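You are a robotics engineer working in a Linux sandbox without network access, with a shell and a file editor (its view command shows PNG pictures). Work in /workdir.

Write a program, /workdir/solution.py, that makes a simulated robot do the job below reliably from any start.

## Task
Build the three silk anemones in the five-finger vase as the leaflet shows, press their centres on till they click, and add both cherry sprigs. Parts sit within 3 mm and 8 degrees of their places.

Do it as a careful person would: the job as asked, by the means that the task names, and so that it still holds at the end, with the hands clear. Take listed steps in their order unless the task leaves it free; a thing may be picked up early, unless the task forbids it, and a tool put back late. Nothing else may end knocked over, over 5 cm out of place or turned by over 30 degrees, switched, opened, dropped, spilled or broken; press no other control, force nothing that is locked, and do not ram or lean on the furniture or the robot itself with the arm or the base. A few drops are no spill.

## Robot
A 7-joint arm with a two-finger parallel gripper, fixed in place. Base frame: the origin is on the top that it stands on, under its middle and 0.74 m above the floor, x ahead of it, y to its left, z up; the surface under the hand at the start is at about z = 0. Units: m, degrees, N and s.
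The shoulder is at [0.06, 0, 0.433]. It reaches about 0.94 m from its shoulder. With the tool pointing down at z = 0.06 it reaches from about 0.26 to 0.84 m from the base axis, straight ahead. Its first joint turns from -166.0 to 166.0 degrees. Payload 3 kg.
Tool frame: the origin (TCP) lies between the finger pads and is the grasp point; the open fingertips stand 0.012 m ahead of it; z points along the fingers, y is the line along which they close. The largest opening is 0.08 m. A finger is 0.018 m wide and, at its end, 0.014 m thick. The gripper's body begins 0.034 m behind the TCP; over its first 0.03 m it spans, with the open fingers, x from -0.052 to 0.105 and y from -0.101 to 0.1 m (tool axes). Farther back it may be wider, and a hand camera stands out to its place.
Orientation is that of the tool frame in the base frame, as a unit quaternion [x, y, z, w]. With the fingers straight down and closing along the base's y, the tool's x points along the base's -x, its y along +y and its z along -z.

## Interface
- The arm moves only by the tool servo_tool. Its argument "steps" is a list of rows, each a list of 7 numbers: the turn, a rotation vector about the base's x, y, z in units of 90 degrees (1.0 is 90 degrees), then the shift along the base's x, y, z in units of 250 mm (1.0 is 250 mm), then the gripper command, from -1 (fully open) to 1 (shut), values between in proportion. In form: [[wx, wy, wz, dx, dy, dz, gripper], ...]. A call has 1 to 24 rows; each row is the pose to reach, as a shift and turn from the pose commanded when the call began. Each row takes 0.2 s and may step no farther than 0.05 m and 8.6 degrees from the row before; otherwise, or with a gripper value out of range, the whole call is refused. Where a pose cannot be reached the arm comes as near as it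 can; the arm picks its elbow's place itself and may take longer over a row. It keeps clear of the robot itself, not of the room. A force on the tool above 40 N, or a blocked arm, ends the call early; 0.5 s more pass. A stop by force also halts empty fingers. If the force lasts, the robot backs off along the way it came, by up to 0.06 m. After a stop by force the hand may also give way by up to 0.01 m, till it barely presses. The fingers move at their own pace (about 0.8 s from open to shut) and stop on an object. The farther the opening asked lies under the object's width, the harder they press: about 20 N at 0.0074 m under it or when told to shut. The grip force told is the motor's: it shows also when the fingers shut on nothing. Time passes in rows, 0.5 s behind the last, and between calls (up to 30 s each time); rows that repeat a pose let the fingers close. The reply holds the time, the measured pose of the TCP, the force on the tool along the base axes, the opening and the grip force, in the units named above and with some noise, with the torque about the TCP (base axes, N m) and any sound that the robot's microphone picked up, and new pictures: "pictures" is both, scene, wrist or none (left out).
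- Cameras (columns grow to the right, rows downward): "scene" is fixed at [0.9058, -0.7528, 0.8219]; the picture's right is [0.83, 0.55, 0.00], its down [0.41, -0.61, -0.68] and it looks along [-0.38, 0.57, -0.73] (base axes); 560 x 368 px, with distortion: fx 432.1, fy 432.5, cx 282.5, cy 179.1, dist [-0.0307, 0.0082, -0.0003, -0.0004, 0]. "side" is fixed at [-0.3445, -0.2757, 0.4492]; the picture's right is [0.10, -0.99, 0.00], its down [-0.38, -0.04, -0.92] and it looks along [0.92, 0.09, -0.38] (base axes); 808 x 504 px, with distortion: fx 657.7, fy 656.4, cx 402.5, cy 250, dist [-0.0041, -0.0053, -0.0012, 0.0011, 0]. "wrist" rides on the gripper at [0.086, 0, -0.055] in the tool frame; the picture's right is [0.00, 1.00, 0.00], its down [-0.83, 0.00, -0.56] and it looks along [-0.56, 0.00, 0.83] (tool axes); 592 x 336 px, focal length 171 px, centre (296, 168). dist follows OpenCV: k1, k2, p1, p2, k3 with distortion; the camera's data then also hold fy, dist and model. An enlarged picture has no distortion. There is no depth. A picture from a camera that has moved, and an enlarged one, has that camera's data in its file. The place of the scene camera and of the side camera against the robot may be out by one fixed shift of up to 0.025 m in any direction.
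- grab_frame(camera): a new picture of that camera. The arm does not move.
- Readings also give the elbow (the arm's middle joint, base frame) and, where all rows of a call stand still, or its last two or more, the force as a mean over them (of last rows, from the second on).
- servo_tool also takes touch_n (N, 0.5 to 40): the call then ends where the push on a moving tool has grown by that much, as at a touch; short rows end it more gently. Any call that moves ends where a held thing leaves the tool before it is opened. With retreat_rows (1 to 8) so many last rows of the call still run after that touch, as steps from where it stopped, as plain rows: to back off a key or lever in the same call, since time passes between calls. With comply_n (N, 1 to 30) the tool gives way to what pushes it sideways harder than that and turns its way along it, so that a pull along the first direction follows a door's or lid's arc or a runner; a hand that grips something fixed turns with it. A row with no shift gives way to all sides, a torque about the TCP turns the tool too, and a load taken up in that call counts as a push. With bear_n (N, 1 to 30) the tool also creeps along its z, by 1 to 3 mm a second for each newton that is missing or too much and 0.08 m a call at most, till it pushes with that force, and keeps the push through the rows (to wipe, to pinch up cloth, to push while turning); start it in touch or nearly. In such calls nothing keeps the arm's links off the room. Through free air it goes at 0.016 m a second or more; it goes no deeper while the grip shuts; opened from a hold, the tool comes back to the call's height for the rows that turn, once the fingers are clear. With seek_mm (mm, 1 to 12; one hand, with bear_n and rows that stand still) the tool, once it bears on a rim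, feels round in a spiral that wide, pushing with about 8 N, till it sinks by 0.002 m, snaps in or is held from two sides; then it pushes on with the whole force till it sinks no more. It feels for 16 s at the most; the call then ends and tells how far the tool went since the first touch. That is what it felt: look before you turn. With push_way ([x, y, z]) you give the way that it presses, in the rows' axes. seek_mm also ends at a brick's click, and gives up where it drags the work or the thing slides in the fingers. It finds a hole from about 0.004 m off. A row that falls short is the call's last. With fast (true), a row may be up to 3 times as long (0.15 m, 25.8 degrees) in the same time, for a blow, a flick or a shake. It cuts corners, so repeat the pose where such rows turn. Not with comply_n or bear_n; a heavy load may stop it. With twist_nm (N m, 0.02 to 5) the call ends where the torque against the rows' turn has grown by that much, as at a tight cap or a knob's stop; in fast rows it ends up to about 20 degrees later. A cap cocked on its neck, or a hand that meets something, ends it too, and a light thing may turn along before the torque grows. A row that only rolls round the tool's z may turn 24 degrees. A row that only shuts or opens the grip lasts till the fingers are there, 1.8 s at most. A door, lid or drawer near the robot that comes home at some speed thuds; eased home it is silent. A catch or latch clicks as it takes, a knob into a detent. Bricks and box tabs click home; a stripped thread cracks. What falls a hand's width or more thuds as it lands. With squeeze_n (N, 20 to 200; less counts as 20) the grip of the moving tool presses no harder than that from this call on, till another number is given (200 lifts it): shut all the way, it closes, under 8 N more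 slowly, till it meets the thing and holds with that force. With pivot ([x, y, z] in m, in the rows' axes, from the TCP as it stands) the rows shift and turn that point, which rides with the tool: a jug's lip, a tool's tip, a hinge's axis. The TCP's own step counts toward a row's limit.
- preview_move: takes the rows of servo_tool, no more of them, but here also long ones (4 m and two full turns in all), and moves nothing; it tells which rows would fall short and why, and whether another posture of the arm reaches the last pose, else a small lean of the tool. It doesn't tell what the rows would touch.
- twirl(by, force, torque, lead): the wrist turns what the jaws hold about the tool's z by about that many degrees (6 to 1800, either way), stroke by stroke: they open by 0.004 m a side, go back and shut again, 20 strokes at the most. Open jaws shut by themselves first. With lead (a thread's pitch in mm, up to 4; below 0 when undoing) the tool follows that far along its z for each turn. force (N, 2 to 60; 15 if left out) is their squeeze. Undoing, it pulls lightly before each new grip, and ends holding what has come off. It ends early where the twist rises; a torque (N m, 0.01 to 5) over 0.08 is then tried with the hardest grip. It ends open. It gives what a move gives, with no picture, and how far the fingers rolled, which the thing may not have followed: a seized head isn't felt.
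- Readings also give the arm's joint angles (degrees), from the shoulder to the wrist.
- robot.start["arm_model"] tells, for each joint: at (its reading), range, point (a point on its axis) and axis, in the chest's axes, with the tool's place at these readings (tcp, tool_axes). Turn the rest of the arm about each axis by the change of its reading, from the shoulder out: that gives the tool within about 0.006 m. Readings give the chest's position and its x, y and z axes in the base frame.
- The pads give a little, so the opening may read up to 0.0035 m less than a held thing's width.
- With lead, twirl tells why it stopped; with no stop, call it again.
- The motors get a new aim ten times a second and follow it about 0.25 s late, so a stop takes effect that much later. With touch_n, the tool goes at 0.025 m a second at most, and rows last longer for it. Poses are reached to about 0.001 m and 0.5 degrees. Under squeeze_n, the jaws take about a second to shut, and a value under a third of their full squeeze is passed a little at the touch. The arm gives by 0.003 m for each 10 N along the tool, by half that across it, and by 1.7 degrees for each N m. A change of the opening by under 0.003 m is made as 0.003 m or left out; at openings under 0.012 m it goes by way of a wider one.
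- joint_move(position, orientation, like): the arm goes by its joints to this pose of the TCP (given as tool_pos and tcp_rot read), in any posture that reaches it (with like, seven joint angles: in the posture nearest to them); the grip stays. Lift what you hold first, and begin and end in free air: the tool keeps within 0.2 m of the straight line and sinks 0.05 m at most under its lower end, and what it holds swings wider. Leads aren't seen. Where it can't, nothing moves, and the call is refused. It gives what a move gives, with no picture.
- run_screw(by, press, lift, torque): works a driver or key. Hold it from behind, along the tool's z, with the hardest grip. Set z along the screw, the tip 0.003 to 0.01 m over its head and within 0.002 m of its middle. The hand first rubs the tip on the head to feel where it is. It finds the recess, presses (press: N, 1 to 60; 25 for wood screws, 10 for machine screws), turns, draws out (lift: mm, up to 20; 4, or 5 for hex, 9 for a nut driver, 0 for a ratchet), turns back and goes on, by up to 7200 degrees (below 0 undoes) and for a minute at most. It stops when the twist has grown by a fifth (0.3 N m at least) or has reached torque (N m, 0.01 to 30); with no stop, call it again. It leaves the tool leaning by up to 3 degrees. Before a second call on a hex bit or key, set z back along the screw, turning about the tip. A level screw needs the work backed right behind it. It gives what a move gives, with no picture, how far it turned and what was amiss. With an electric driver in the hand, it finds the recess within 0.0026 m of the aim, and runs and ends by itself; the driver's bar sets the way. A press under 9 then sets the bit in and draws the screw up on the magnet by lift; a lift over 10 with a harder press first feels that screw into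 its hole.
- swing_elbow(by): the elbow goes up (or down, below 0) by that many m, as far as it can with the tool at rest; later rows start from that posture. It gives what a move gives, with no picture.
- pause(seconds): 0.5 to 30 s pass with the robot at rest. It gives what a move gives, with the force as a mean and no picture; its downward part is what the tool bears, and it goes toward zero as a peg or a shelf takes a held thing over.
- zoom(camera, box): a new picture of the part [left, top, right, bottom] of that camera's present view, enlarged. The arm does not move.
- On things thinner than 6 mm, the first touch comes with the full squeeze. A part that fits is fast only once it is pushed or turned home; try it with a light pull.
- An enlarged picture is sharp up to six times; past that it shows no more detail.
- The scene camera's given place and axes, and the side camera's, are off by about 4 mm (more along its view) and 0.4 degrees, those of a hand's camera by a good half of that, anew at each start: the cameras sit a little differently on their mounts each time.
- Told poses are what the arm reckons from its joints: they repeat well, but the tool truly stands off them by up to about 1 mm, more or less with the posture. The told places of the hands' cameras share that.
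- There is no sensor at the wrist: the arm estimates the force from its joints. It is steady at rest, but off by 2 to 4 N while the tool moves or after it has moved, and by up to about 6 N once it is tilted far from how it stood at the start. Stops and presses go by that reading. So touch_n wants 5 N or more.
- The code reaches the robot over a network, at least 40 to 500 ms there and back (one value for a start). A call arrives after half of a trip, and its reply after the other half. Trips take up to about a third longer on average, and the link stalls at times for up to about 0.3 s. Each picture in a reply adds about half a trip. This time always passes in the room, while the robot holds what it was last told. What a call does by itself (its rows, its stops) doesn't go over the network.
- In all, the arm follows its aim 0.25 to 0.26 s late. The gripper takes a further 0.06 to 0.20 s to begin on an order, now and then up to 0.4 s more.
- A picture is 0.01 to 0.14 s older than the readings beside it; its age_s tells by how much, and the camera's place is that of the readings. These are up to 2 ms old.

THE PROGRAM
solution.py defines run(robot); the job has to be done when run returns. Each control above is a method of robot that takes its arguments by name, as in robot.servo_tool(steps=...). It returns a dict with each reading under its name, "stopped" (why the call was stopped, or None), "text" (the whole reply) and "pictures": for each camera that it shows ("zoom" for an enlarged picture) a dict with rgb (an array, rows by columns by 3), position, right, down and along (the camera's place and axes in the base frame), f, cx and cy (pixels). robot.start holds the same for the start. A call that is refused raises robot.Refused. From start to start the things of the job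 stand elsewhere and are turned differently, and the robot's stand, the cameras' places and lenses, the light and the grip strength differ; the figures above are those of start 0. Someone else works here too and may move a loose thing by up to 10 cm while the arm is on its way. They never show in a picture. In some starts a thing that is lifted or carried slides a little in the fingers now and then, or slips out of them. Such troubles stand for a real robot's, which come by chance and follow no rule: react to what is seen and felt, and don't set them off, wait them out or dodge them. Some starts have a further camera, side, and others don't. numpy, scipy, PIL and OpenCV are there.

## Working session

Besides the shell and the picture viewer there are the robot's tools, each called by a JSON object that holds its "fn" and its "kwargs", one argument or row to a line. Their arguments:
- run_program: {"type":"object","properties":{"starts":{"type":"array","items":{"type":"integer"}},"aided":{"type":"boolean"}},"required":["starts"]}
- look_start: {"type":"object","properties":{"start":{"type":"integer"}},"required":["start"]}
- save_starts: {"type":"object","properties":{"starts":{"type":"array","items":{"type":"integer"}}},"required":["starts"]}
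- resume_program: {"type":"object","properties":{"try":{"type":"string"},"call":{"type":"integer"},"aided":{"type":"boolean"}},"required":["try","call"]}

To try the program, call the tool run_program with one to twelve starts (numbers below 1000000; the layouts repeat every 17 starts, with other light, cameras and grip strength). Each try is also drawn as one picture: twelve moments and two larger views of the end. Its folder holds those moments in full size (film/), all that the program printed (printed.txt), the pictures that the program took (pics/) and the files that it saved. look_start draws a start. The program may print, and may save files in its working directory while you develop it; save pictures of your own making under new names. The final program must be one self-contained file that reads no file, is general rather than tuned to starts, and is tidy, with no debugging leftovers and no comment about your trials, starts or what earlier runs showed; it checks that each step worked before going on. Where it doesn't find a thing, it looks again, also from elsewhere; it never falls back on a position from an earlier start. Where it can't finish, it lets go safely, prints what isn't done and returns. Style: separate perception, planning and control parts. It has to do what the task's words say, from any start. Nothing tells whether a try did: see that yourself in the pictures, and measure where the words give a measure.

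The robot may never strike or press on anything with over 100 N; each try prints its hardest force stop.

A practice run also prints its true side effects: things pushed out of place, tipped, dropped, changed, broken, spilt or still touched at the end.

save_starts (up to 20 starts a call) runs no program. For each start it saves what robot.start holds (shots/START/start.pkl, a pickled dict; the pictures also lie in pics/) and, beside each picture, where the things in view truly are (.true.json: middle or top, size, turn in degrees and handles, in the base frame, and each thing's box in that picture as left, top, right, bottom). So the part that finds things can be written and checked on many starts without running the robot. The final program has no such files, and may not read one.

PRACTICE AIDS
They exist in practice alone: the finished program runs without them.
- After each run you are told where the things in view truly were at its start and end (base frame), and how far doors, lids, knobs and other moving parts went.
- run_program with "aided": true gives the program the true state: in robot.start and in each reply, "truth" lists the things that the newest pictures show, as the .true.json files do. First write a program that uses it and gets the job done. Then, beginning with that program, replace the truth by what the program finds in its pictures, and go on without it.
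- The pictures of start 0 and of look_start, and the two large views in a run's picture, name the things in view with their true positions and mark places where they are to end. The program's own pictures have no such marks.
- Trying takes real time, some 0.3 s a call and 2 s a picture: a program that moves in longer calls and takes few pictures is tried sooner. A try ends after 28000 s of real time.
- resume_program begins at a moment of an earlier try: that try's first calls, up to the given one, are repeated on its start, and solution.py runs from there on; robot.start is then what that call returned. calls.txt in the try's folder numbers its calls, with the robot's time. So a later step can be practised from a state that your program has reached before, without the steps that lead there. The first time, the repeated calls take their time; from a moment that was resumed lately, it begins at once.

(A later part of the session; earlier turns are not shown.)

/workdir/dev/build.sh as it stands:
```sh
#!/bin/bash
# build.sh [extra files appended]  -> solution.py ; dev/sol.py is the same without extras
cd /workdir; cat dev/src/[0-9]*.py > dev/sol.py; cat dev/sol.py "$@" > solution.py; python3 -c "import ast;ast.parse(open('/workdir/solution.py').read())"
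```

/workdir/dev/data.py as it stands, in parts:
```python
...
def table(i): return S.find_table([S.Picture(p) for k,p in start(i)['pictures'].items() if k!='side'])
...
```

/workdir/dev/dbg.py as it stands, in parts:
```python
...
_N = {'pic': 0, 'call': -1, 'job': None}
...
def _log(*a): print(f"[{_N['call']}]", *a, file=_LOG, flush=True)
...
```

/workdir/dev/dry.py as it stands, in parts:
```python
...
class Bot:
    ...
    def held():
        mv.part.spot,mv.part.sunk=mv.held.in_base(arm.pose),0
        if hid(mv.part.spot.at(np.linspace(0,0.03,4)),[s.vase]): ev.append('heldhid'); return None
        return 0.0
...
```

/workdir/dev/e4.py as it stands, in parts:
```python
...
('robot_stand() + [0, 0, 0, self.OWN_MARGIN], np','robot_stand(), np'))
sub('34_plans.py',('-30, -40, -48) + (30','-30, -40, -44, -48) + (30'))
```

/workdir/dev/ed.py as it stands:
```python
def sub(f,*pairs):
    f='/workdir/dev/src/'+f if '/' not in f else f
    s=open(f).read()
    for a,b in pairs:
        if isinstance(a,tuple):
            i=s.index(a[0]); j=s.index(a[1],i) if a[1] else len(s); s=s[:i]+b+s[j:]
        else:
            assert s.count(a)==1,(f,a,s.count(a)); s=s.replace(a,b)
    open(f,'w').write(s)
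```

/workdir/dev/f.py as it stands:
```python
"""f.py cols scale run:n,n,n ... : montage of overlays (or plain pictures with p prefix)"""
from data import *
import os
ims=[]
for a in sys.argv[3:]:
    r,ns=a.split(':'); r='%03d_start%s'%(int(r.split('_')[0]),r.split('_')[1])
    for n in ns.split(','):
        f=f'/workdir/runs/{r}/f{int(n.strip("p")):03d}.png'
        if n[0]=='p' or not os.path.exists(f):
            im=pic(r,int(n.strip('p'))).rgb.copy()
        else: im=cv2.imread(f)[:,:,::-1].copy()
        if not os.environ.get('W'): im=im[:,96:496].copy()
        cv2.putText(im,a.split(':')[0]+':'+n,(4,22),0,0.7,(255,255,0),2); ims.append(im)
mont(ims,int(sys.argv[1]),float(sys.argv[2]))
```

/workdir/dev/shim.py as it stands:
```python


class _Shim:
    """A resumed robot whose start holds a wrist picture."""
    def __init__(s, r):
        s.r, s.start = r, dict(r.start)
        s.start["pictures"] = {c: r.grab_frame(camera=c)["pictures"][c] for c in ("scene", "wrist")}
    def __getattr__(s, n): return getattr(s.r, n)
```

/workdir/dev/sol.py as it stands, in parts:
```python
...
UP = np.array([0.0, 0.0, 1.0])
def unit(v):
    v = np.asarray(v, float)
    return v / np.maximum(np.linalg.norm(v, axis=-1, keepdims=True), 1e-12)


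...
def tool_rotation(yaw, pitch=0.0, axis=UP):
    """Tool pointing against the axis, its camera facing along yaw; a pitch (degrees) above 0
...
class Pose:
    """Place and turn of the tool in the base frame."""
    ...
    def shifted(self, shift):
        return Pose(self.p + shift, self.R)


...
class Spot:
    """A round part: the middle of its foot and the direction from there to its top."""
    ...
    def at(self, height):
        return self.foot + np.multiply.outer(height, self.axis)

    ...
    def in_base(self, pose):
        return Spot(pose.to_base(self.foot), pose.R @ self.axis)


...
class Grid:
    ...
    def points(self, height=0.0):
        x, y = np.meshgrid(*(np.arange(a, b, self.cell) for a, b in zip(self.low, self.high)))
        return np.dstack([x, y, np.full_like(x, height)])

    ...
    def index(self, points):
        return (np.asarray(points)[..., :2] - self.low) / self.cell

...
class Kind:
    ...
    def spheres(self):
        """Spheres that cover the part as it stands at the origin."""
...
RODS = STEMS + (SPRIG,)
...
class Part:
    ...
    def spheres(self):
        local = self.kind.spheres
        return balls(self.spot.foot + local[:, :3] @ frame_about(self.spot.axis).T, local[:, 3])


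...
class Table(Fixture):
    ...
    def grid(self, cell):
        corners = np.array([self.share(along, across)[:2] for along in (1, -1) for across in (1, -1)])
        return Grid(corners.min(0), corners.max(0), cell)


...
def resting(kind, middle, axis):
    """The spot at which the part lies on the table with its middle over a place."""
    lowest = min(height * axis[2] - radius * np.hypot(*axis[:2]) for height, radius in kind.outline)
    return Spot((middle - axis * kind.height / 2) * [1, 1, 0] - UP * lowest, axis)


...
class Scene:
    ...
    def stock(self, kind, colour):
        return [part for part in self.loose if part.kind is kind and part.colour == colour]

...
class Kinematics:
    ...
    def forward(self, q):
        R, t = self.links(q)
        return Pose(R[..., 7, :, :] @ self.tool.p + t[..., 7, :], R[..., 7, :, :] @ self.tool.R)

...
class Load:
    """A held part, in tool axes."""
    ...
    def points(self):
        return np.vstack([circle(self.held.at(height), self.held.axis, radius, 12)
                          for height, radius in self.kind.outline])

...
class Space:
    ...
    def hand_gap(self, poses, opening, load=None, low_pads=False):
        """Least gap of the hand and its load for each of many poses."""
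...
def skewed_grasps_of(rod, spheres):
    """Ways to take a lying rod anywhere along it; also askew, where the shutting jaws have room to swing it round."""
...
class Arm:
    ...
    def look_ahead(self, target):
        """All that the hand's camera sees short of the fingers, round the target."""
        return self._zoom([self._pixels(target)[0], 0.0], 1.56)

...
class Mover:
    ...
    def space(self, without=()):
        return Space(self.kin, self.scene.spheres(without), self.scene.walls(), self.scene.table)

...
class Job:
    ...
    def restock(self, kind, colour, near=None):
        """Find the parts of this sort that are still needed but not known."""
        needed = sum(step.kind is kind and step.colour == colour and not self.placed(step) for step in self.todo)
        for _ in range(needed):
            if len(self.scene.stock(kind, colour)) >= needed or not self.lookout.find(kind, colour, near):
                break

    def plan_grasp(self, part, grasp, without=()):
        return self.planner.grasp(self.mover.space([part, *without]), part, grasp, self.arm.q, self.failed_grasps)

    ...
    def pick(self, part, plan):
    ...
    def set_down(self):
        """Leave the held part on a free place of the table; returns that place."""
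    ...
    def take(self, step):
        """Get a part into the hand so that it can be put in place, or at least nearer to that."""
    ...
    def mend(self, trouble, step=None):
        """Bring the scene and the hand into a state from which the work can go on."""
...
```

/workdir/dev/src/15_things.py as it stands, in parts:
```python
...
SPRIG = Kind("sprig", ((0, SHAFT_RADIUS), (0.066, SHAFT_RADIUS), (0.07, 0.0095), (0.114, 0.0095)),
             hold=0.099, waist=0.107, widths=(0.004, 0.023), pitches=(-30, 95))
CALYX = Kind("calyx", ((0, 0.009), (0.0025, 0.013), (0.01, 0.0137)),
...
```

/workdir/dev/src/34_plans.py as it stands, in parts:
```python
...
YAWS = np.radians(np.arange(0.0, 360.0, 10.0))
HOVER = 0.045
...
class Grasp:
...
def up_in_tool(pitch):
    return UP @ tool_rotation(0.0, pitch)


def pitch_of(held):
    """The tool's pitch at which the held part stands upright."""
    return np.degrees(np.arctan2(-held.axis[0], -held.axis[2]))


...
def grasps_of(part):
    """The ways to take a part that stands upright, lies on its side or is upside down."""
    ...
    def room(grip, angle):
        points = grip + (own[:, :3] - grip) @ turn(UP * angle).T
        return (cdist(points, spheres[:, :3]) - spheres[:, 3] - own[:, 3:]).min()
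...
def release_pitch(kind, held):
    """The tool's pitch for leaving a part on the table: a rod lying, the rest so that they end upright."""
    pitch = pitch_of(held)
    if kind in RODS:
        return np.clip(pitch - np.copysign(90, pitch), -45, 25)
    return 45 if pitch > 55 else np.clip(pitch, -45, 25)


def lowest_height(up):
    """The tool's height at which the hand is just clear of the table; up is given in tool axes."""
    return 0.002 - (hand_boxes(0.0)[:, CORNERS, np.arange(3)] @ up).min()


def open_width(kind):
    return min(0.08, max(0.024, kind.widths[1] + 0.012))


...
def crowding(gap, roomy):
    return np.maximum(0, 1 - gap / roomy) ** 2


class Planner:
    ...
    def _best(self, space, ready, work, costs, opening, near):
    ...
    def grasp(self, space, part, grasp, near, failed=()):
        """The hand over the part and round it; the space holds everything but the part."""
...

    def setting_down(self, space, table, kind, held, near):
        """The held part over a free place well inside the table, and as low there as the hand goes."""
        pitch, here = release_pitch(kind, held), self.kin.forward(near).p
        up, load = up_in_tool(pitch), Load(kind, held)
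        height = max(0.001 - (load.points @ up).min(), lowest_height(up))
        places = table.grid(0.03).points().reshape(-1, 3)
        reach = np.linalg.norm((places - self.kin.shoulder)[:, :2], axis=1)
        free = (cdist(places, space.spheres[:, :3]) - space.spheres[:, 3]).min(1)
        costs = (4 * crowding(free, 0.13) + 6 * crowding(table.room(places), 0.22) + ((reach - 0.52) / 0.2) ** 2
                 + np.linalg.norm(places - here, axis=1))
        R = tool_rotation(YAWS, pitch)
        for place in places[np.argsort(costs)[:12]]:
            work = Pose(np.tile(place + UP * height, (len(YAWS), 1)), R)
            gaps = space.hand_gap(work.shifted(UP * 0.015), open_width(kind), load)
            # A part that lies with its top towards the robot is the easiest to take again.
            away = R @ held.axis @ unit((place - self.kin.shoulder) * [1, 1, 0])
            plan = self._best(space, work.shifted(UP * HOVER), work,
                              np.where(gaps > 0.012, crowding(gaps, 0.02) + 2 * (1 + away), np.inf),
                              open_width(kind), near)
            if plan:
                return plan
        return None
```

```bash
cd /workdir/dev; export OMP_NUM_THREADS=1 OPENBLAS_NUM_THREADS=1; python3 - <<'E'
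from ed import sub
sub('34_plans.py',
('''            # A part that lies with its top towards the robot is the easiest to take again.
''','''            # A part that lies across the arm's way, its top a little outward, is the easiest to take again.
'''),
('crowding(gaps, 0.02) + 2 * (1 + away), np.inf)','crowding(gaps, 0.02) + 8 * (away - 0.3) ** 2, np.inf)'))
sub('15_things.py',('hold=0.099, waist=0.107','hold=0.099, waist=0.111'))
E
./build.sh dev/dbg.py
(FAST=1 timeout 560 python3 lysp.py 0 20 > a.txt & FAST=1 timeout 560 python3 lysp.py 20 20 > b.txt; wait); cat a.txt b.txt | grep -v " ok "; (K=2 FAST=1 timeout 560 python3 lysp.py 0 20 > a.txt & K=0 FAST=1 timeout 560 python3 lysp.py 20 20 > b.txt; wait); cat a.txt b.txt
```

```text
1 lay 1 16 [ 0.61 -0.2 ] FAIL it is out of the han  2s
3 lay 3 16 [ 0.15 -0.14] FAIL it is out of the han  3s
4 lay 4 16 [0.3  0.09] FAIL it can't be taken so |sp3 moved:sp moved:sp moved:sp moved:sp moved:sp moved:sp moved:sp moved:sp moved:sp moved:sp moved:sp moved: 13s
7 lay 7 16 [ 0.36 -0.14] FAIL it is out of the han  2s
9 lay 9 16 [ 0.32 -0.26] FAIL it is out of the han  2s
11 lay 11 16 [ 0.26 -0.36] FAIL it can't be taken so |sp3 moved:sp moved:sp moved:sp moved:sp moved:sp moved:sp moved:sp moved:sp moved:sp moved:sp moved:sp moved: 13s
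12 lay 12 16 [ 0.27 -0.1 ] FAIL it can't be taken so |sp3 moved:sp moved:sp moved:sp moved:sp moved:sp moved:sp moved:sp moved:sp moved:sp moved:sp moved:sp moved: 15s
14 lay 14 16 [ 0.31 -0.1 ] FAIL it can't be taken so |sp3 moved:sp moved:sp moved:sp moved:sp moved:sp moved:sp moved:sp moved:sp moved:sp moved:sp moved:sp moved: 16s
16 lay 16 16 [0.41 0.25] FAIL it is out of the han  2s
17 lay 0 16 [ 0.14 -0.16] FAIL it isn't to be seen |sp3 blind !the sprig isn't where it sho 1s
19 lay 2 16 [ 0.33 -0.22] FAIL it is out of the han  2s
20 lay 3 16 [ 0.31 -0.11] FAIL it is out of the han  2s
23 lay 6 16 [ 0.29 -0.27] FAIL it is out of the han  2s
27 lay 10 16 [ 0.43 -0.25] FAIL it can't be taken so |sp3 moved:sp moved:sp moved:sp moved:sp moved:sp moved:sp moved:sp moved:sp moved:sp moved:sp moved:sp moved: 13s
29 lay 12 16 [0.43 0.14] FAIL it is out of the han  3s
30 lay 13 16 [ 0.28 -0.23] FAIL it is out of the han  2s
31 lay 14 16 [ 0.27 -0.1 ] FAIL it can't be taken so |sp3 moved:sp moved:sp moved:sp moved:sp moved:sp moved:sp moved:sp moved:sp moved:sp moved:sp moved:sp moved: 13s
33 lay 16 16 [0.37 0.12] FAIL it can't be taken so |sp3 moved:sp moved:sp moved:sp moved:sp moved:sp moved:sp moved:sp moved:sp moved:sp moved:sp moved:sp moved: 15s
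34 lay 0 16 [ 0.35 -0.09] FAIL it is out of the han  2s
37 lay 3 16 [ 0.28 -0.01] FAIL it can't be taken so |sp3 moved:sp moved:sp moved:sp moved:sp moved:sp moved:sp moved:sp moved:sp moved:sp moved:sp moved:sp moved: 14s
38 lay 4 16 [0.37 0.09] FAIL it can't be taken so |sp3 moved:sp moved:sp moved:sp moved:sp moved:sp moved:sp moved:sp moved:sp moved:sp moved:sp moved:sp moved: 12s
0 lay 0 2 [ 0.3  -0.11] ok |sh4 moved:sh moved:sh moved:sh moved:sh moved:sh 17s
1 lay 1 2 [ 0.63 -0.2 ] ok |sh4 moved:sh 6s
2 lay 2 2 [ 0.25 -0.26] ok |sh4 moved:sh 4s
3 lay 3 2 [ 0.07 -0.17] ok |sh4 moved:sh 3s
4 lay 4 2 [0.25 0.09] ok |sh4 moved:sh 4s
5 lay 5 2 [0.43 0.32] ok |sh4 moved:sh 3s
6 lay 6 2 [ 0.27 -0.39] ok  3s
7 lay 7 2 [ 0.34 -0.14] ok |sh4 moved:sh 5s
8 lay 8 2 [ 0.21 -0.04] ok |sh4 moved:sh 5s
9 lay 9 2 [ 0.2  -0.28] ok  1s
10 lay 10 2 [ 0.48 -0.41] ok |sh4 moved:sh 4s
11 lay 11 2 [ 0.14 -0.24] ok |sh4 moved:ce moved:sh 6s
12 lay 12 2 [ 0.23 -0.09] FAIL it can't be taken so |sh4 moved:sh moved:sh moved:sh moved:sh moved:sh moved:sh moved:sh moved:sh moved:sh moved:sh moved:sh moved: 21s
13 lay 13 2 [ 0.17 -0.14] ok |sh4 moved:sh moved:sh moved:sh moved:sh moved:sh moved:sh moved:sh moved:sh moved:sh 18s
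14 lay 14 2 [ 0.15 -0.24] ok |sh4 moved:sh 3s
15 lay 15 2 [ 0.3 -0.2] ok  2s
16 lay 16 2 [0.38 0.23] ok |sh4 moved:sp moved:sh 9s
17 lay 0 2 [ 0.1  -0.16] FAIL it can't be taken so |sh4 moved:sh moved:sh moved:sh moved:sh moved:sh moved:sh moved:sh moved:sh moved:sh moved:sh moved:sh moved: 30s
18 lay 1 2 [ 0.89 -0.15] ok |sh4 moved:sp moved:sh 14s
19 lay 2 2 [ 0.23 -0.3 ] ok |sh4 moved:sh 4s
20 lay 3 0 [ 0.37 -0.01] ok |lo2 moved:ce moved:ca moved:lo 20s
21 lay 4 0 [ 0.57 -0.03] ok |lo2 moved:la moved:lo 11s
22 lay 5 0 [0.52 0.34] FAIL it is out of the han  3s
23 lay 6 0 [ 0.28 -0.27] ok |lo2 moved:sm moved:lo 12s
24 lay 7 0 [ 0.29 -0.16] FAIL it is out of the han  4s
25 lay 8 0 [0.34 0.  ] FAIL it is out of the han  4s
26 lay 9 0 [ 0.2  -0.28] ok  3s
27 lay 10 0 [ 0.26 -0.27] ok  3s
28 lay 11 0 [ 0.32 -0.14] ok |lo2 moved:lo 6s
29 lay 12 0 [0.43 0.14] ok |lo2 moved:lo 6s
30 lay 13 0 [ 0.25 -0.28] FAIL it can't be taken so |lo2 moved:lo moved:lo moved:lo moved:lo moved:lo moved:lo moved:lo moved:lo moved:lo moved:lo moved:lo moved: 39s
31 lay 14 0 [ 0.26 -0.1 ] ok |lo2 moved:lo 7s
32 lay 15 0 [ 0.41 -0.06] ok |lo2 moved:lo 7s
33 lay 16 0 [0.39 0.14] ok |lo2 moved:lo 6s
34 lay 0 0 [ 0.19 -0.12] ok |lo2 moved:lo moved:lo moved:lo moved:lo moved:lo moved:lo 21s
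35 lay 1 0 [ 0.64 -0.25] ok |lo2 moved:lo 6s
36 lay 2 0 [ 0.24 -0.31] ok  3s
37 lay 3 0 [ 0.38 -0.09] FAIL it is out of the han  3s
38 lay 4 0 [0.39 0.09] ok  3s
39 lay 5 0 [0.51 0.35] FAIL it is out of the han  3s
```

```bash
cd /workdir/dev; export OMP_NUM_THREADS=1 OPENBLAS_NUM_THREADS=1; for s in 4 11 27 33; do V=1 FAST=1 timeout 560 python3 lysp.py $s, | cut -c1-170 | head -4; echo; done;  for s in 12 17; do K=2 V=1 FAST=1 timeout 560 python3 lysp.py $s, | cut -c1-170 | head -4; echo; done
```

```text
  pick [0.3  0.09 0.01] [-0.78 -0.63  0.  ] pitch -90 [-60.5   0.    3.5] [1. 0. 0.] 2.0
  pick [0.41 0.23 0.01] [ 0.77 -0.64  0.  ] pitch -135 [-81.24   0.   -72.74] [ 0.71 -0.    0.71] 5.6
  pick [0.37 0.26 0.01] [ 0.77 -0.64  0.  ] pitch -135 [-81.24   0.   -72.74] [ 0.71 -0.    0.71] 7.2
  pick [0.37 0.26 0.01] [ 0.77 -0.64  0.  ] pitch -120 [-96.38   0.   -48.5 ] [ 0.87 -0.    0.5 ] 8.3

  pick [ 0.26 -0.36  0.01] [ 0.97 -0.23  0.  ] pitch 110 [33.12  0.   -5.81] [-0.94  0.    0.34] 2.0
  pick [ 0.53 -0.19  0.01] [ 0. -1.  0.] pitch -135 [-81.24   0.   -72.74] [ 0.71 -0.    0.71] 3.1
  pick [ 0.58 -0.15  0.01] [-0.34 -0.94  0.  ] pitch -135 [-81.24   0.   -72.74] [ 0.71 -0.    0.71] 4.0
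  pick [ 0.53 -0.12  0.01] [ 0. -1.  0.] pitch -135 [-81.24   0.   -72.74] [ 0.71 -0.    0.71] 6.7

  pick [ 0.43 -0.25  0.01] [ 0.91 -0.42  0.  ] pitch -125 [-30.13  -0.   -13.47] [0.82 0.   0.57] 9.2
  pick [ 0.52 -0.19  0.01] [-0.17 -0.98  0.  ] pitch -135 [-81.24   0.   -72.74] [ 0.71 -0.    0.71] 4.3
  pick [ 0.51 -0.12  0.01] [ 0.17 -0.98  0.  ] pitch -135 [-81.24   0.   -72.74] [ 0.71 -0.    0.71] 7.2
  pick [ 0.51 -0.12  0.01] [ 0.17 -0.98  0.  ] pitch -120 [-96.38  -0.   -48.5 ] [0.87 0.   0.5 ] 8.5

  pick [0.37 0.12 0.01] [ 0.91 -0.42  0.  ] pitch 90 [10.   0.   3.5] [-1. -0.  0.] 1.2
  pick [0.4  0.35 0.01] [ 0.94 -0.34  0.  ] pitch -135 [-81.24  -0.   -72.74] [0.71 0.   0.71] 3.3
  pick [0.31 0.39 0.01] [ 0.87 -0.5   0.  ] pitch -135 [-81.24   0.   -72.74] [ 0.71 -0.    0.71] 3.9
  pick [0.31 0.39 0.01] [ 0.87 -0.5   0.  ] pitch -120 [-96.38  -0.   -48.5 ] [ 0.87 -0.    0.5 ] 5.4

  pick [ 0.23 -0.09  0.01] [-0.59  0.81  0.  ] pitch 90 [63.9  23.26  6.  ] [-0.94 -0.34  0.  ] 8.4
  pick [ 0.55 -0.13  0.01] [0.5  0.87 0.  ] pitch -135 [-52.83   0.   -40.33] [0.71 0.   0.71] 3.2
  pick [ 0.55 -0.13  0.01] [0.34 0.94 0.  ] pitch -135 [-52.83  -0.   -40.33] [ 0.71 -0.    0.71] 3.8
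  pick [ 0.55 -0.13  0.01] [0.34 0.94 0.  ] pitch 60 [55.89  0.   42.5 ] [-0.87 -0.   -0.5 ] 3.3

  pick [ 0.1  -0.16  0.01] [0.43 0.9  0.  ] pitch 90 [23.02  8.38  6.  ] [-0.94 -0.34  0.  ] 8.1
  pick [ 0.59 -0.11  0.01] [0.5  0.87 0.  ] pitch -128 [-57.58   0.   -33.61] [ 0.79 -0.    0.62] 2.7
  pick [ 0.55 -0.11  0.01] [-0.77  0.64  0.  ] pitch -135 [-52.83  -0.   -40.33] [ 0.71 -0.    0.71] 2.4
  pick [ 0.54 -0.12  0.01] [-0.64  0.77  0.  ] pitch -135 [-52.83   0.   -40.33] [ 0.71 -0.    0.71] 4.8
```

```bash
cd /workdir/dev; export OMP_NUM_THREADS=1 OPENBLAS_NUM_THREADS=1; python3 - <<'E'
from ed import sub
s=open('src/34_plans.py').read()
i=s.index('    def setting_down(')
s=s[:i]+'''    def _regrasp_cost(self, space, kind, spot, near):
        """How hard it will be to take a part, once it has toppled from this spot, from the side of its top."""
        part = Part(kind, "", resting(kind, spot.at(kind.height / 2), unit(spot.axis * [1, 1, 0])))
        plan = self.grasp(space, part, min(grasps_of(part), key=lambda grasp: abs(pitch_of(grasp.held) - 42)), near)
        return min(plan.cost, 12) if plan else 12

    def setting_down(self, space, table, kind, held, near):
        """The held part over a free place well inside the table, and as low there as the hand goes."""
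        pitch, here = release_pitch(kind, held), self.kin.forward(near).p
        up, load = up_in_tool(pitch), Load(kind, held)
        height = max(0.001 - (load.points @ up).min(), lowest_height(up))
        topples = kind in RODS or held.axis @ up < 0.5
        places = table.grid(0.06 if topples else 0.03).points().reshape(-1, 3)
        reach = np.linalg.norm((places - self.kin.shoulder)[:, :2], axis=1)
        free = (cdist(places, space.spheres[:, :3]) - space.spheres[:, 3]).min(1)
        order = np.argsort(4 * crowding(free, 0.13) + 6 * crowding(table.room(places), 0.22)
                           + ((reach - 0.52) / 0.2) ** 2 + np.linalg.norm(places - here, axis=1))
        R, plans = tool_rotation(YAWS[::1 + topples], pitch), []
        for place in places[order[:12]]:
            work = Pose(np.tile(place + UP * height, (len(R), 1)), R)
            gaps = space.hand_gap(work.shifted(UP * 0.015), open_width(kind), load)
            costs = np.where(gaps > 0.012, crowding(gaps, 0.02), np.inf)
            for i in np.flatnonzero(np.isfinite(costs) & topples):
                costs[i] += 2 * self._regrasp_cost(space, kind, held.in_base(Pose(work.p[i], R[i])), near)
            plan = self._best(space, work.shifted(UP * HOVER), work, costs, open_width(kind), near)
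            if plan and (not topples or plan.cost < 5):
                return plan
            plans += [plan] if plan else []
        return min(plans, key=lambda plan: plan.cost, default=None)
'''
open('src/34_plans.py','w').write(s)
E
./build.sh dev/dbg.py
(FAST=1 timeout 280 python3 lysp.py 0 20 > a.txt & FAST=1 timeout 280 python3 lysp.py 20 20 > b.txt; wait); cat a.txt b.txt | cut -c1-120; (K=2 FAST=1 timeout 280 python3 lysp.py 0 20 > a.txt & K=0 FAST=1 timeout 280 python3 lysp.py 20 20 > b.txt; wait); cat a.txt b.txt | grep -v " ok "
```

```text
0 lay 0 16 [ 0.33 -0.11] ok |sp3 moved:sp 3s
1 lay 1 16 [ 0.61 -0.2 ] FAIL it is out of the han  2s
2 lay 2 16 [ 0.48 -0.36] ok  1s
3 lay 3 16 [ 0.15 -0.14] FAIL it is out of the han  3s
4 lay 4 16 [0.3  0.09] ok |sp3 moved:sp 4s
5 lay 5 16 [0.44 0.33] ok |sp3 moved:sp 5s
6 lay 6 16 [ 0.22 -0.15] ok |sp3 moved:sp 2s
7 lay 7 16 [ 0.36 -0.14] FAIL it is out of the han  2s
8 lay 8 16 [ 0.27 -0.05] ok |sp3 moved:sp 3s
9 lay 9 16 [ 0.32 -0.26] FAIL it is out of the han  2s
10 lay 10 16 [ 0.48 -0.41] ok |sp3 moved:sp 2s
11 lay 11 16 [ 0.26 -0.36] ok |sp3 moved:sp 2s
12 lay 12 16 [ 0.27 -0.1 ] FAIL it can't be taken so |sp3 moved:sp moved:sp moved:sp moved:sp moved:sp moved:sp moved:sp
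13 lay 13 16 [ 0.18 -0.14] ok |sp3 moved:sp 3s
14 lay 14 16 [ 0.31 -0.1 ] FAIL it can't be taken so |sp3 moved:sp moved:sp moved:sp moved:sp moved:sp moved:sp moved:sp
15 lay 15 16 [ 0.36 -0.2 ] ok  1s
16 lay 16 16 [0.41 0.25] FAIL it is out of the han  3s
17 lay 0 16 [ 0.14 -0.16] FAIL it isn't to be seen |sp3 blind !the sprig isn't where it sho 1s
18 lay 1 16 [ 0.59 -0.06] ok |sp3 moved:sp 3s
19 lay 2 16 [ 0.33 -0.22] FAIL it is out of the han  2s
20 lay 3 16 [ 0.31 -0.11] FAIL it is out of the han  2s
21 lay 4 16 [ 0.4  -0.06] ok  1s
22 lay 5 16 [0.46 0.25] ok  1s
23 lay 6 16 [ 0.29 -0.27] FAIL it is out of the han  2s
24 lay 7 16 [ 0.3  -0.31] ok  1s
25 lay 8 16 [0.41 0.  ] ok  1s
26 lay 9 16 [ 0.39 -0.13] ok  1s
27 lay 10 16 [ 0.43 -0.25] ok |sp3 moved:sp 5s
28 lay 11 16 [ 0.29 -0.14] ok  1s
29 lay 12 16 [0.43 0.14] FAIL it is out of the han  3s
30 lay 13 16 [ 0.28 -0.23] FAIL it is out of the han  2s
31 lay 14 16 [ 0.27 -0.1 ] FAIL it can't be taken so |sp3 moved:sp moved:sp moved:sp moved:sp moved:sp moved:sp moved:sp
32 lay 15 16 [ 0.33 -0.19] ok  1s
33 lay 16 16 [0.37 0.12] ok |sp3 moved:sp 3s
34 lay 0 16 [ 0.35 -0.09] FAIL it is out of the han  2s
35 lay 1 16 [ 0.61 -0.02] ok  1s
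36 lay 2 16 [ 0.31 -0.24] ok |sp3 moved:sp 2s
37 lay 3 16 [ 0.28 -0.01] FAIL it can't be taken so |sp3 moved:sp moved:sp moved:sp moved:sp moved:sp moved:sp moved:sp 
38 lay 4 16 [0.37 0.09] ok |sp3 moved:sp 4s
39 lay 5 16 [0.43 0.27] ok |sp3 moved:sp 3s
22 lay 5 0 [0.52 0.34] FAIL it is out of the han  4s
24 lay 7 0 [ 0.29 -0.16] FAIL it is out of the han  4s
25 lay 8 0 [0.34 0.  ] FAIL it is out of the han  4s
37 lay 3 0 [ 0.38 -0.09] FAIL it is out of the han  3s
39 lay 5 0 [0.51 0.35] FAIL it is out of the han  3s
```

```bash
cd /workdir/dev; cat mkres.py; ls *.py | tr '\n' ' '; ls ../runs/065_start145/state* | tail -3;  ls ../runs/065_start150/state* | tail -3; tail -5 ../runs/065_start145/calls.txt
```

```text
"""mkres.py run call : solution.py that goes on from the state saved at that call"""
import sys,base64,subprocess,glob,re
run,call=sys.argv[1],int(sys.argv[2])
raw=open(f'/workdir/runs/{run}/state{call:04d}.pkl','rb').read()
open('/workdir/dev/res.py','w').write(f'''
import base64 as _b64
_ST = _pk.loads(_b64.b64decode({base64.b64encode(raw)!r}))
_N['call'] += {call} - 2
def _prep(j):
    st, s = _ST, j.scene
    K = {{k.name: k for k in (LONG_STEM, SHORT_STEM, SPRIG, CALYX, LARGE_RING, SMALL_RING, CENTRE)}}
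    s.table = Table(st['table']['middle'], st['table']['yaw'])
    for k, c in (('vase', Vase), ('rack', Rack), ('leaflet', Leaflet)): setattr(s, k, st[k] and c(*st[k]))
    P = lambda p: Part(K[p[0]], p[1], Spot(p[2], p[3]), p[4])
    s.loose = [P(p) for p in st['loose']]; s.stacks = [[P(p) for p in x] for x in st['stacks']]
    j.arm.camera_error, j.arm.cast = st['err'], st['cast']
    done = [x for x in STEPS if j.placed(x)]; f = j.do_step
    j.do_step = lambda x: None if x in done or {len(sys.argv) > 3} and STEPS.index(x) >= len(done) + {int(sys.argv[3]) if len(sys.argv) > 3 else 0} else f(x)
Job.prepare = _prep
_runjob = lambda robot: Job(_Shim(robot)).run()
''')
subprocess.run('cd /workdir; dev/build.sh dev/dbg.py dev/shim.py dev/res.py '+' '.join(sys.argv[4:]),shell=True)
a.py ba1.py base.py carry.py cen.py data.py dbg.py drw.py dry.py e.py e1.py e2.py e3.py e4.py ed.py exp.py exp_drop.py f.py fake.py fal.py fol.py geo.py held.py hold95.py hz.py kin.py lay.py lay2.py lysp.py mc.py mc3.py meas.py mkres.py mont.py ortho.py pin.py rep.py res.py rods.py shim.py slides.py sol.py sp.py sp2.py sp3.py spr.py spr2.py stuck.py t.py t1.py t2.py t3.py t_rod.py t_rod2.py t_rod3.py t_surv.py t_survey.py t_vase.py t_vase2.py t_vase3.py truth.py x1.py x2.py ../runs/065_start145/state0510.pkl
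../runs/065_start145/state0552.pkl
../runs/065_start145/state0594.pkl
../runs/065_start150/state0585.pkl
../runs/065_start150/state0627.pkl
../runs/065_start150/state0665.pkl
623 951.4 s zoom
624 954.2 s servo_tool
625 956.0 s servo_tool
626 956.4 s zoom
627 958.9 s joint_move
```

```bash
cd /workdir/dev; cat > exp_lay.py <<'E'

_do1 = Job.do_step
def _do2(self, step):
    if not _N.get('laid'):
        _N['laid'] = 1
        self.failed_grasps, self.failed_placings = [], []
        self.take(step)
        self.restock(step.kind, step.colour, self.set_down())
        for skew, along, pitch in EXP:
            part = [p for p in self.scene.stock(step.kind, step.colour) if not p.sunk]
            if not part: _log('EXP lost'); break
            part = part[0]; self.failed_grasps = []
            gs = skewed_grasps_of(part, self.mover.space([part]).spheres)
            def miss(g):
                R = g.turns[0]; a = g.held.axis[0]; f = g.held.foot[0]
                sk = np.degrees(np.arcsin(abs(a[1]))); al = -(f @ a)
                return abs(sk - skew) / 10 + abs(al - along) / 0.02 + abs(pitch_of(Spot(f, UP @ R)) - pitch) / 20
            for g in sorted(gs, key=miss):
                plan = self.plan_grasp(part, g)
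                if plan: break
            _log('EXP', skew, along, pitch, 'miss', miss(g), 'opening', plan.opening)
            try:
                self.pick(part, plan)
                self.arm.look_ahead(self.arm.pose.p); _log('EXP pic', _N['pic'], 'F', self.arm.force)
                t = [x for x in _N['truth'] if 'sprig' in x['name'] or 'stem' in x['name']] if _N.get('truth') else []
                self.restock(step.kind, step.colour, self.set_down())
            except Trouble as t:
                self.mend(t, step)
    return _do1(self, step)
Job.do_step = _do2
EXP = [(60, 0.01, -35), (40, 0.06, 0), (60, 0.035, -48), (40, 0.105, -20), (0, 0.01, 0)]
E
sed -i "/t = \[x for x/d" exp_lay.py; python3 mkres.py 065_start145 594 1 dev/exp_lay.py
```

```text
(no output)
```

{"fn": "resume_program", "kwargs": {
  "try": "065_start145",
  "call": 594,
  "aided": true
}}

```text
start 145: the program ran to its end; ended at 1219 s after 174 calls; force stops 0; side effects: none; picture: runs/066_start145/film.png
truly, at the start (base frame, m): five-finger vase middle [0.439, -0.241, 0.04], turned -9.0 degrees; short flower stem middle [0.092, -0.161, 0.065], turned -1.0 degrees; calyx middle [0.285, -0.36, 0.005], turned 35.0 degrees; large petal ring middle [0.672, -0.285, 0.009], turned 131.0 degrees; small petal ring middle [0.796, -0.104, 0.008], turned 151.0 degrees; long flower stem middle [0.224, -0.163, 0.083], turned -1.0 degrees; calyx middle [0.284, -0.303, 0.005], turned 5.0 degrees; large petal ring middle [0.79, -0.262, 0.009], turned -111.0 degrees; small petal ring middle [0.576, -0.402, 0.008], turned -72.0 degrees; short flower stem middle [0.136, -0.161, 0.065], turned -1.0 degrees; calyx middle [0.339, -0.116, 0.005], turned 26.0 degrees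; large petal ring middle [0.393, -0.367, 0.009], turned -87.0 degrees; small petal ring middle [0.423, -0.075, 0.008], turned -43.0 degrees; cherry blossom sprig middle [0.268, -0.164, 0.063], turned -1.0 degrees; cherry blossom sprig middle [0.18, -0.162, 0.063], turned -1.0 degrees; flower centre middle [0.233, -0.03, 0.01], turned -40.0 degrees
truly, at the end (base frame, m): five-finger vase middle [0.439, -0.241, 0.04], turned -9.0 degrees; short flower stem middle [0.53, -0.256, 0.106], turned 58.0 degrees; calyx middle [0.336, -0.225, 0.142], turned 97.0 degrees; large petal ring middle [0.545, -0.258, 0.155], turned 128.0 degrees; small petal ring middle [0.546, -0.259, 0.158], turned 106.0 degrees; long flower stem middle [0.439, -0.241, 0.126], turned -2.0 degrees; calyx middle [0.541, -0.257, 0.142], turned 16.0 degrees; large petal ring middle [0.439, -0.241, 0.196], turned -113.0 degrees; small petal ring middle [0.439, -0.241, 0.199], turned -54.0 degrees; short flower stem middle [0.347, -0.226, 0.106], turned -9.0 degrees; calyx middle [0.439, -0.242, 0.182], turned -3.0 degrees; large petal ring middle [0.332, -0.224, 0.155], turned -39.0 degrees; small petal ring middle [0.331, -0.224, 0.158], turned -56.0 degrees; cherry blossom sprig middle [0.691, -0.229, 0.009], turned -10.0 degrees; cherry blossom sprig middle [0.484, -0.248, 0.105], turned 17.0 degrees; flower centre middle [0.439, -0.241, 0.206], turned -118.0 degrees
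Not done: the sprig for tube 4: it is out of the hand's reach.
```

```bash
cd /workdir/dev; grep -v "fit_fallen\|fit_part<fit\|<listcomp" ../runs/066_start145/log.txt | cut -c1-200 | head -90
```

```text
[594]    ~ 5.69 times; it has an f, cx and cy of its own F [ 0.7 -1.  -0.4]
[594] pick sprig [ 267.42 -160.39    6.  ] pitch -10 cost 4.45 q [-27.   5.   5. 166. 113.   2.  56.]
[608] pick -> w 17.9 held [-19.98   0.31 110.5 ] [ 0.17  0.   -0.98]
[608] set_down !! sprig
[629] find !! pink sprig [ 0.68 -0.14  0.05]
[638] examine [ 675.04 -155.19    0.  ]
[642] FALLEN sprig (array([ 646.59, -132.99,    7.99]), array([ 0.78, -0.63,  0.01])) 0.76
[642] find -> True
[642] EXP 60 0.01 -35 miss 0.8213455678182764 opening 0.06756921938165304
[642] pick sprig [602.22 -97.21   7.59] pitch 69 cost 0.49 q [-21.  44.   7. 115.  34.  27.  52.]
[654] pick -> w 6.6 held [ 9.    0.   10.99] [-0.94  0.   -0.35]
[655] EXP pic 10 F [-1.3 -0.6 -1.4]
[655] set_down !! sprig
[662] find !! pink sprig [ 0.68 -0.21  0.01]
[671] examine [ 673.02 -263.25    0.  ]
[675] FALLEN sprig (array([ 677.74, -228.89,   10.69]), array([-0.19, -0.98,  0.07])) 0.88
[675] find -> True
[675] EXP 40 0.06 0 miss 0.0461400424660109 opening 0.05694112964556801
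[675] pick sprig [ 688.85 -173.12    6.83] pitch 85 cost 2.50 q [-12.  54.  -9.  95.  14.  32.  32.]
[684] pick -> w 5.5 held [60.72  0.    8.04] [-1.   -0.   -0.08]
[685] EXP pic 18 F [-0.2  0.1 -0.4]
[685] set_down !! sprig
[699] find !! pink sprig [ 0.69 -0.23  0.01]
[708] examine [ 683.97 -262.87    0.  ]
[712] FALLEN sprig None 0.3
[715] look_again !!
[732] look_again !!
[745] find -> False
[745] EXP lost
[745] do_step 3 sprig pink cpu 22
[745] find !! pink sprig None
[748] look_again !!
[761] examine [ 684.13 -263.01    0.  ]
[765] FALLEN sprig (array([ 697.33, -226.71,   -2.04]), array([-0.19, -0.98,  0.04])) 0.57
[765] find -> True
[765] !! shift Lost it is out of the hand's reach
[765] !! GAVE UP it is out of the hand's reach
```

```bash
cd /workdir/dev; awk -v a=699 -v b=765 -F'[][]' '$2>=a && $2<=b' ../runs/066_start145/log.txt | cut -c1-200 | grep -v "sup 0.0" | head -60; sed -n '/^def rod_evidence/,/^def /p;/^def stray_places/,/^def /p' src/22_survey.py
```

```text
[699] find !! pink sprig [ 0.69 -0.23  0.01]
[708] examine [ 683.97 -262.87    0.  ]
[712]   fit fit_part<fit_fallen [22, 23] sup 0.59 vis 1.27 [  5.97   2.33 -10.74] [ 5.11 -0.27  2.41] [0.85 0.31]
[712]   fit fit_part<fit_fallen [22] sup 0.87 vis 1.30 [-0.13  0.04  0.17] [0.11 0.03 0.18]
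[712]   fit fit_part<fit_fallen [23] sup 0.56 vis 1.24 [ 1.06 -0.65  0.22] [ 0.11 -0.86 -1.79]
[712]   fit fit_part<fit_fallen [22, 23] sup 0.53 vis 1.28 [  3.72 -12.97 -11.86] [-6.86  1.33 -3.  ] [0.91 0.15]
[712]   fit fit_part<fit_fallen [22] sup 0.90 vis 1.30 [-0.17 -0.05  0.17] [-0.03 -0.03 -0.04]
[712]   fit fit_part<fit_fallen [23] sup 0.34 vis 1.30 [ 0.02 -0.    0.02] [ 0.03 -0.03  0.07]
[712]   fit fit_part<fit_fallen [22, 23] sup 0.32 vis 1.27 [ 7.43 16.14 -2.94] [ 4.24 -0.91  1.73] [0.36 0.28]
[712]   fit fit_part<fit_fallen [22] sup 0.55 vis 1.30 [-1.6   0.73 -0.29] [1.7  0.45 2.26]
[712]   fit fit_part<fit_fallen [23] sup 0.38 vis 1.27 [ 0.37 -0.13  0.09] [ 0.02 -0.18  0.28]
[712]   fit fit_part<fit_fallen [23] sup 0.10 vis 1.30 [-0.05 -0.11  0.04] [ 0.07 -0.13 -0.24]
[712] FALLEN sprig None 0.3
[715] look_again !!
[732] look_again !!
[745] find -> False
[745] EXP lost
[745] do_step 3 sprig pink cpu 22
[745] find !! pink sprig None
[748] look_again !!
[761] examine [ 684.13 -263.01    0.  ]
[765]   fit fit_part<fit_fallen [45, 46] sup 0.45 vis 1.28 [ 6.5   1.51 -6.58] [1.34 0.94 0.13] [0.61 0.29]
[765]   fit fit_part<fit_fallen [45] sup 0.68 vis 1.30 [0.09 0.08 0.04] [-0.36  0.   -0.12]
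[765]   fit fit_part<fit_fallen [46] sup 0.93 vis 1.25 [-2.59  1.81 -0.12] [3.8  0.99 1.95]
[765]   fit fit_part<fit_fallen [45, 46] sup 0.33 vis 1.28 [  4.46 -11.77  -7.35] [ 0.48 -0.36 -0.09] [0.4  0.26]
[765]   fit fit_part<fit_fallen [45] sup 0.39 vis 1.30 [ 0.04 -0.05 -0.05] [-0.16  0.03  0.05]
[765]   fit fit_part<fit_fallen [46] sup 0.60 vis 1.25 [-2.49  0.98 -0.48] [1.95 1.77 0.9 ]
[765]   fit fit_part<fit_fallen [45, 46] sup 0.37 vis 1.28 [-1.88 11.89 16.1 ] [2.41 0.01 1.9 ] [0.34 0.4 ]
[765]   fit fit_part<fit_fallen [45] sup 0.38 vis 1.27 [-0.67 -0.03 -0.1 ] [ 0.59 -0.65 -1.45]
[765]   fit fit_part<fit_fallen [46] sup 0.69 vis 1.27 [-0.59  0.13 -0.09] [ 0.27 -0.49 -0.3 ]
[765]   fit fit_part<fit_fallen [45, 46] sup 0.10 vis 1.27 [ 5.88  4.06 -5.61] [-0.22 -1.19 -0.21] [0.11 0.08]
[765]   fit fit_part<fit_fallen [45] sup 0.12 vis 1.30 [ 0.05  0.03 -0.02] [-0.02 -0.07 -0.1 ]
[765] FALLEN sprig (array([ 697.33, -226.71,   -2.04]), array([-0.19, -0.98,  0.04])) 0.57
[765] find -> True
[765] !! shift Lost it is out of the hand's reach
[765] !! GAVE UP it is out of the hand's reach
def rod_evidence(pictures, spot, colour, low, high):
    """How surely the colour runs along the spot's axis between two heights, in each picture."""
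    shares = []
    for picture in pictures:
        points = spot.at(np.linspace(low, high, 8))
        side = unit(np.cross(spot.axis, points[0] - picture.eye))
        values = picture.colour_at(colour, points[:, None] + np.linspace(-0.005, 0.005, 7)[:, None] * side)
        if np.isfinite(values).all() and angle_between(picture.eye - points[0], spot.axis) > 12:
            shares.append(values.max(1).mean())
    return float(np.percentile(shares, 30)) if shares else 0.0


def find_racked(pictures, rack):
def stray_places(kind, colour, pictures, table, known):
    """Where on the table the pictures show this colour outside the known spheres, the likeliest first."""
    grid = table.grid(0.002)
    points = grid.points(0.008)
    inland, total, views = table.room(points) > 0.01, np.zeros(points.shape[:2]), 0
    for picture in pictures:
        uv = picture.project(points)
        seen = inland & picture.inside(uv) & (picture.sample(picture.mask_of(known, 0.002), uv) < 0.5)
        like = picture.sample(likeness(picture, colour), uv)
        seen[seen & (like > 0.2)] = ~picture.behind_hand(points[seen & (like > 0.2)], 0.004)
        total, views = total + like * seen, views + seen
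    evidence = total / np.maximum(views, 1)
    labels, count = ndimage.label(ndimage.binary_dilation(evidence > 0.4, iterations=2))
    due = 0.0006 if kind is SPRIG else 2 * SHAFT_RADIUS * kind.height if kind in STEMS else 2.8 * kind.radius ** 2
    shares = ndimage.sum_labels(evidence, labels, range(1, count + 1)) * grid.cell ** 2 / due
    best = [i + 1 for i in np.argsort(np.abs(np.log(shares))) if 0.15 < shares[i] < 6]
    return [grid.place(np.argwhere(labels == label).mean(0)[::-1]) for label in best]
```

```bash
cd /workdir/dev; W=1 python3 f.py 2 0.9 66_145:22,23,45,46
```

```text
(no output)
```

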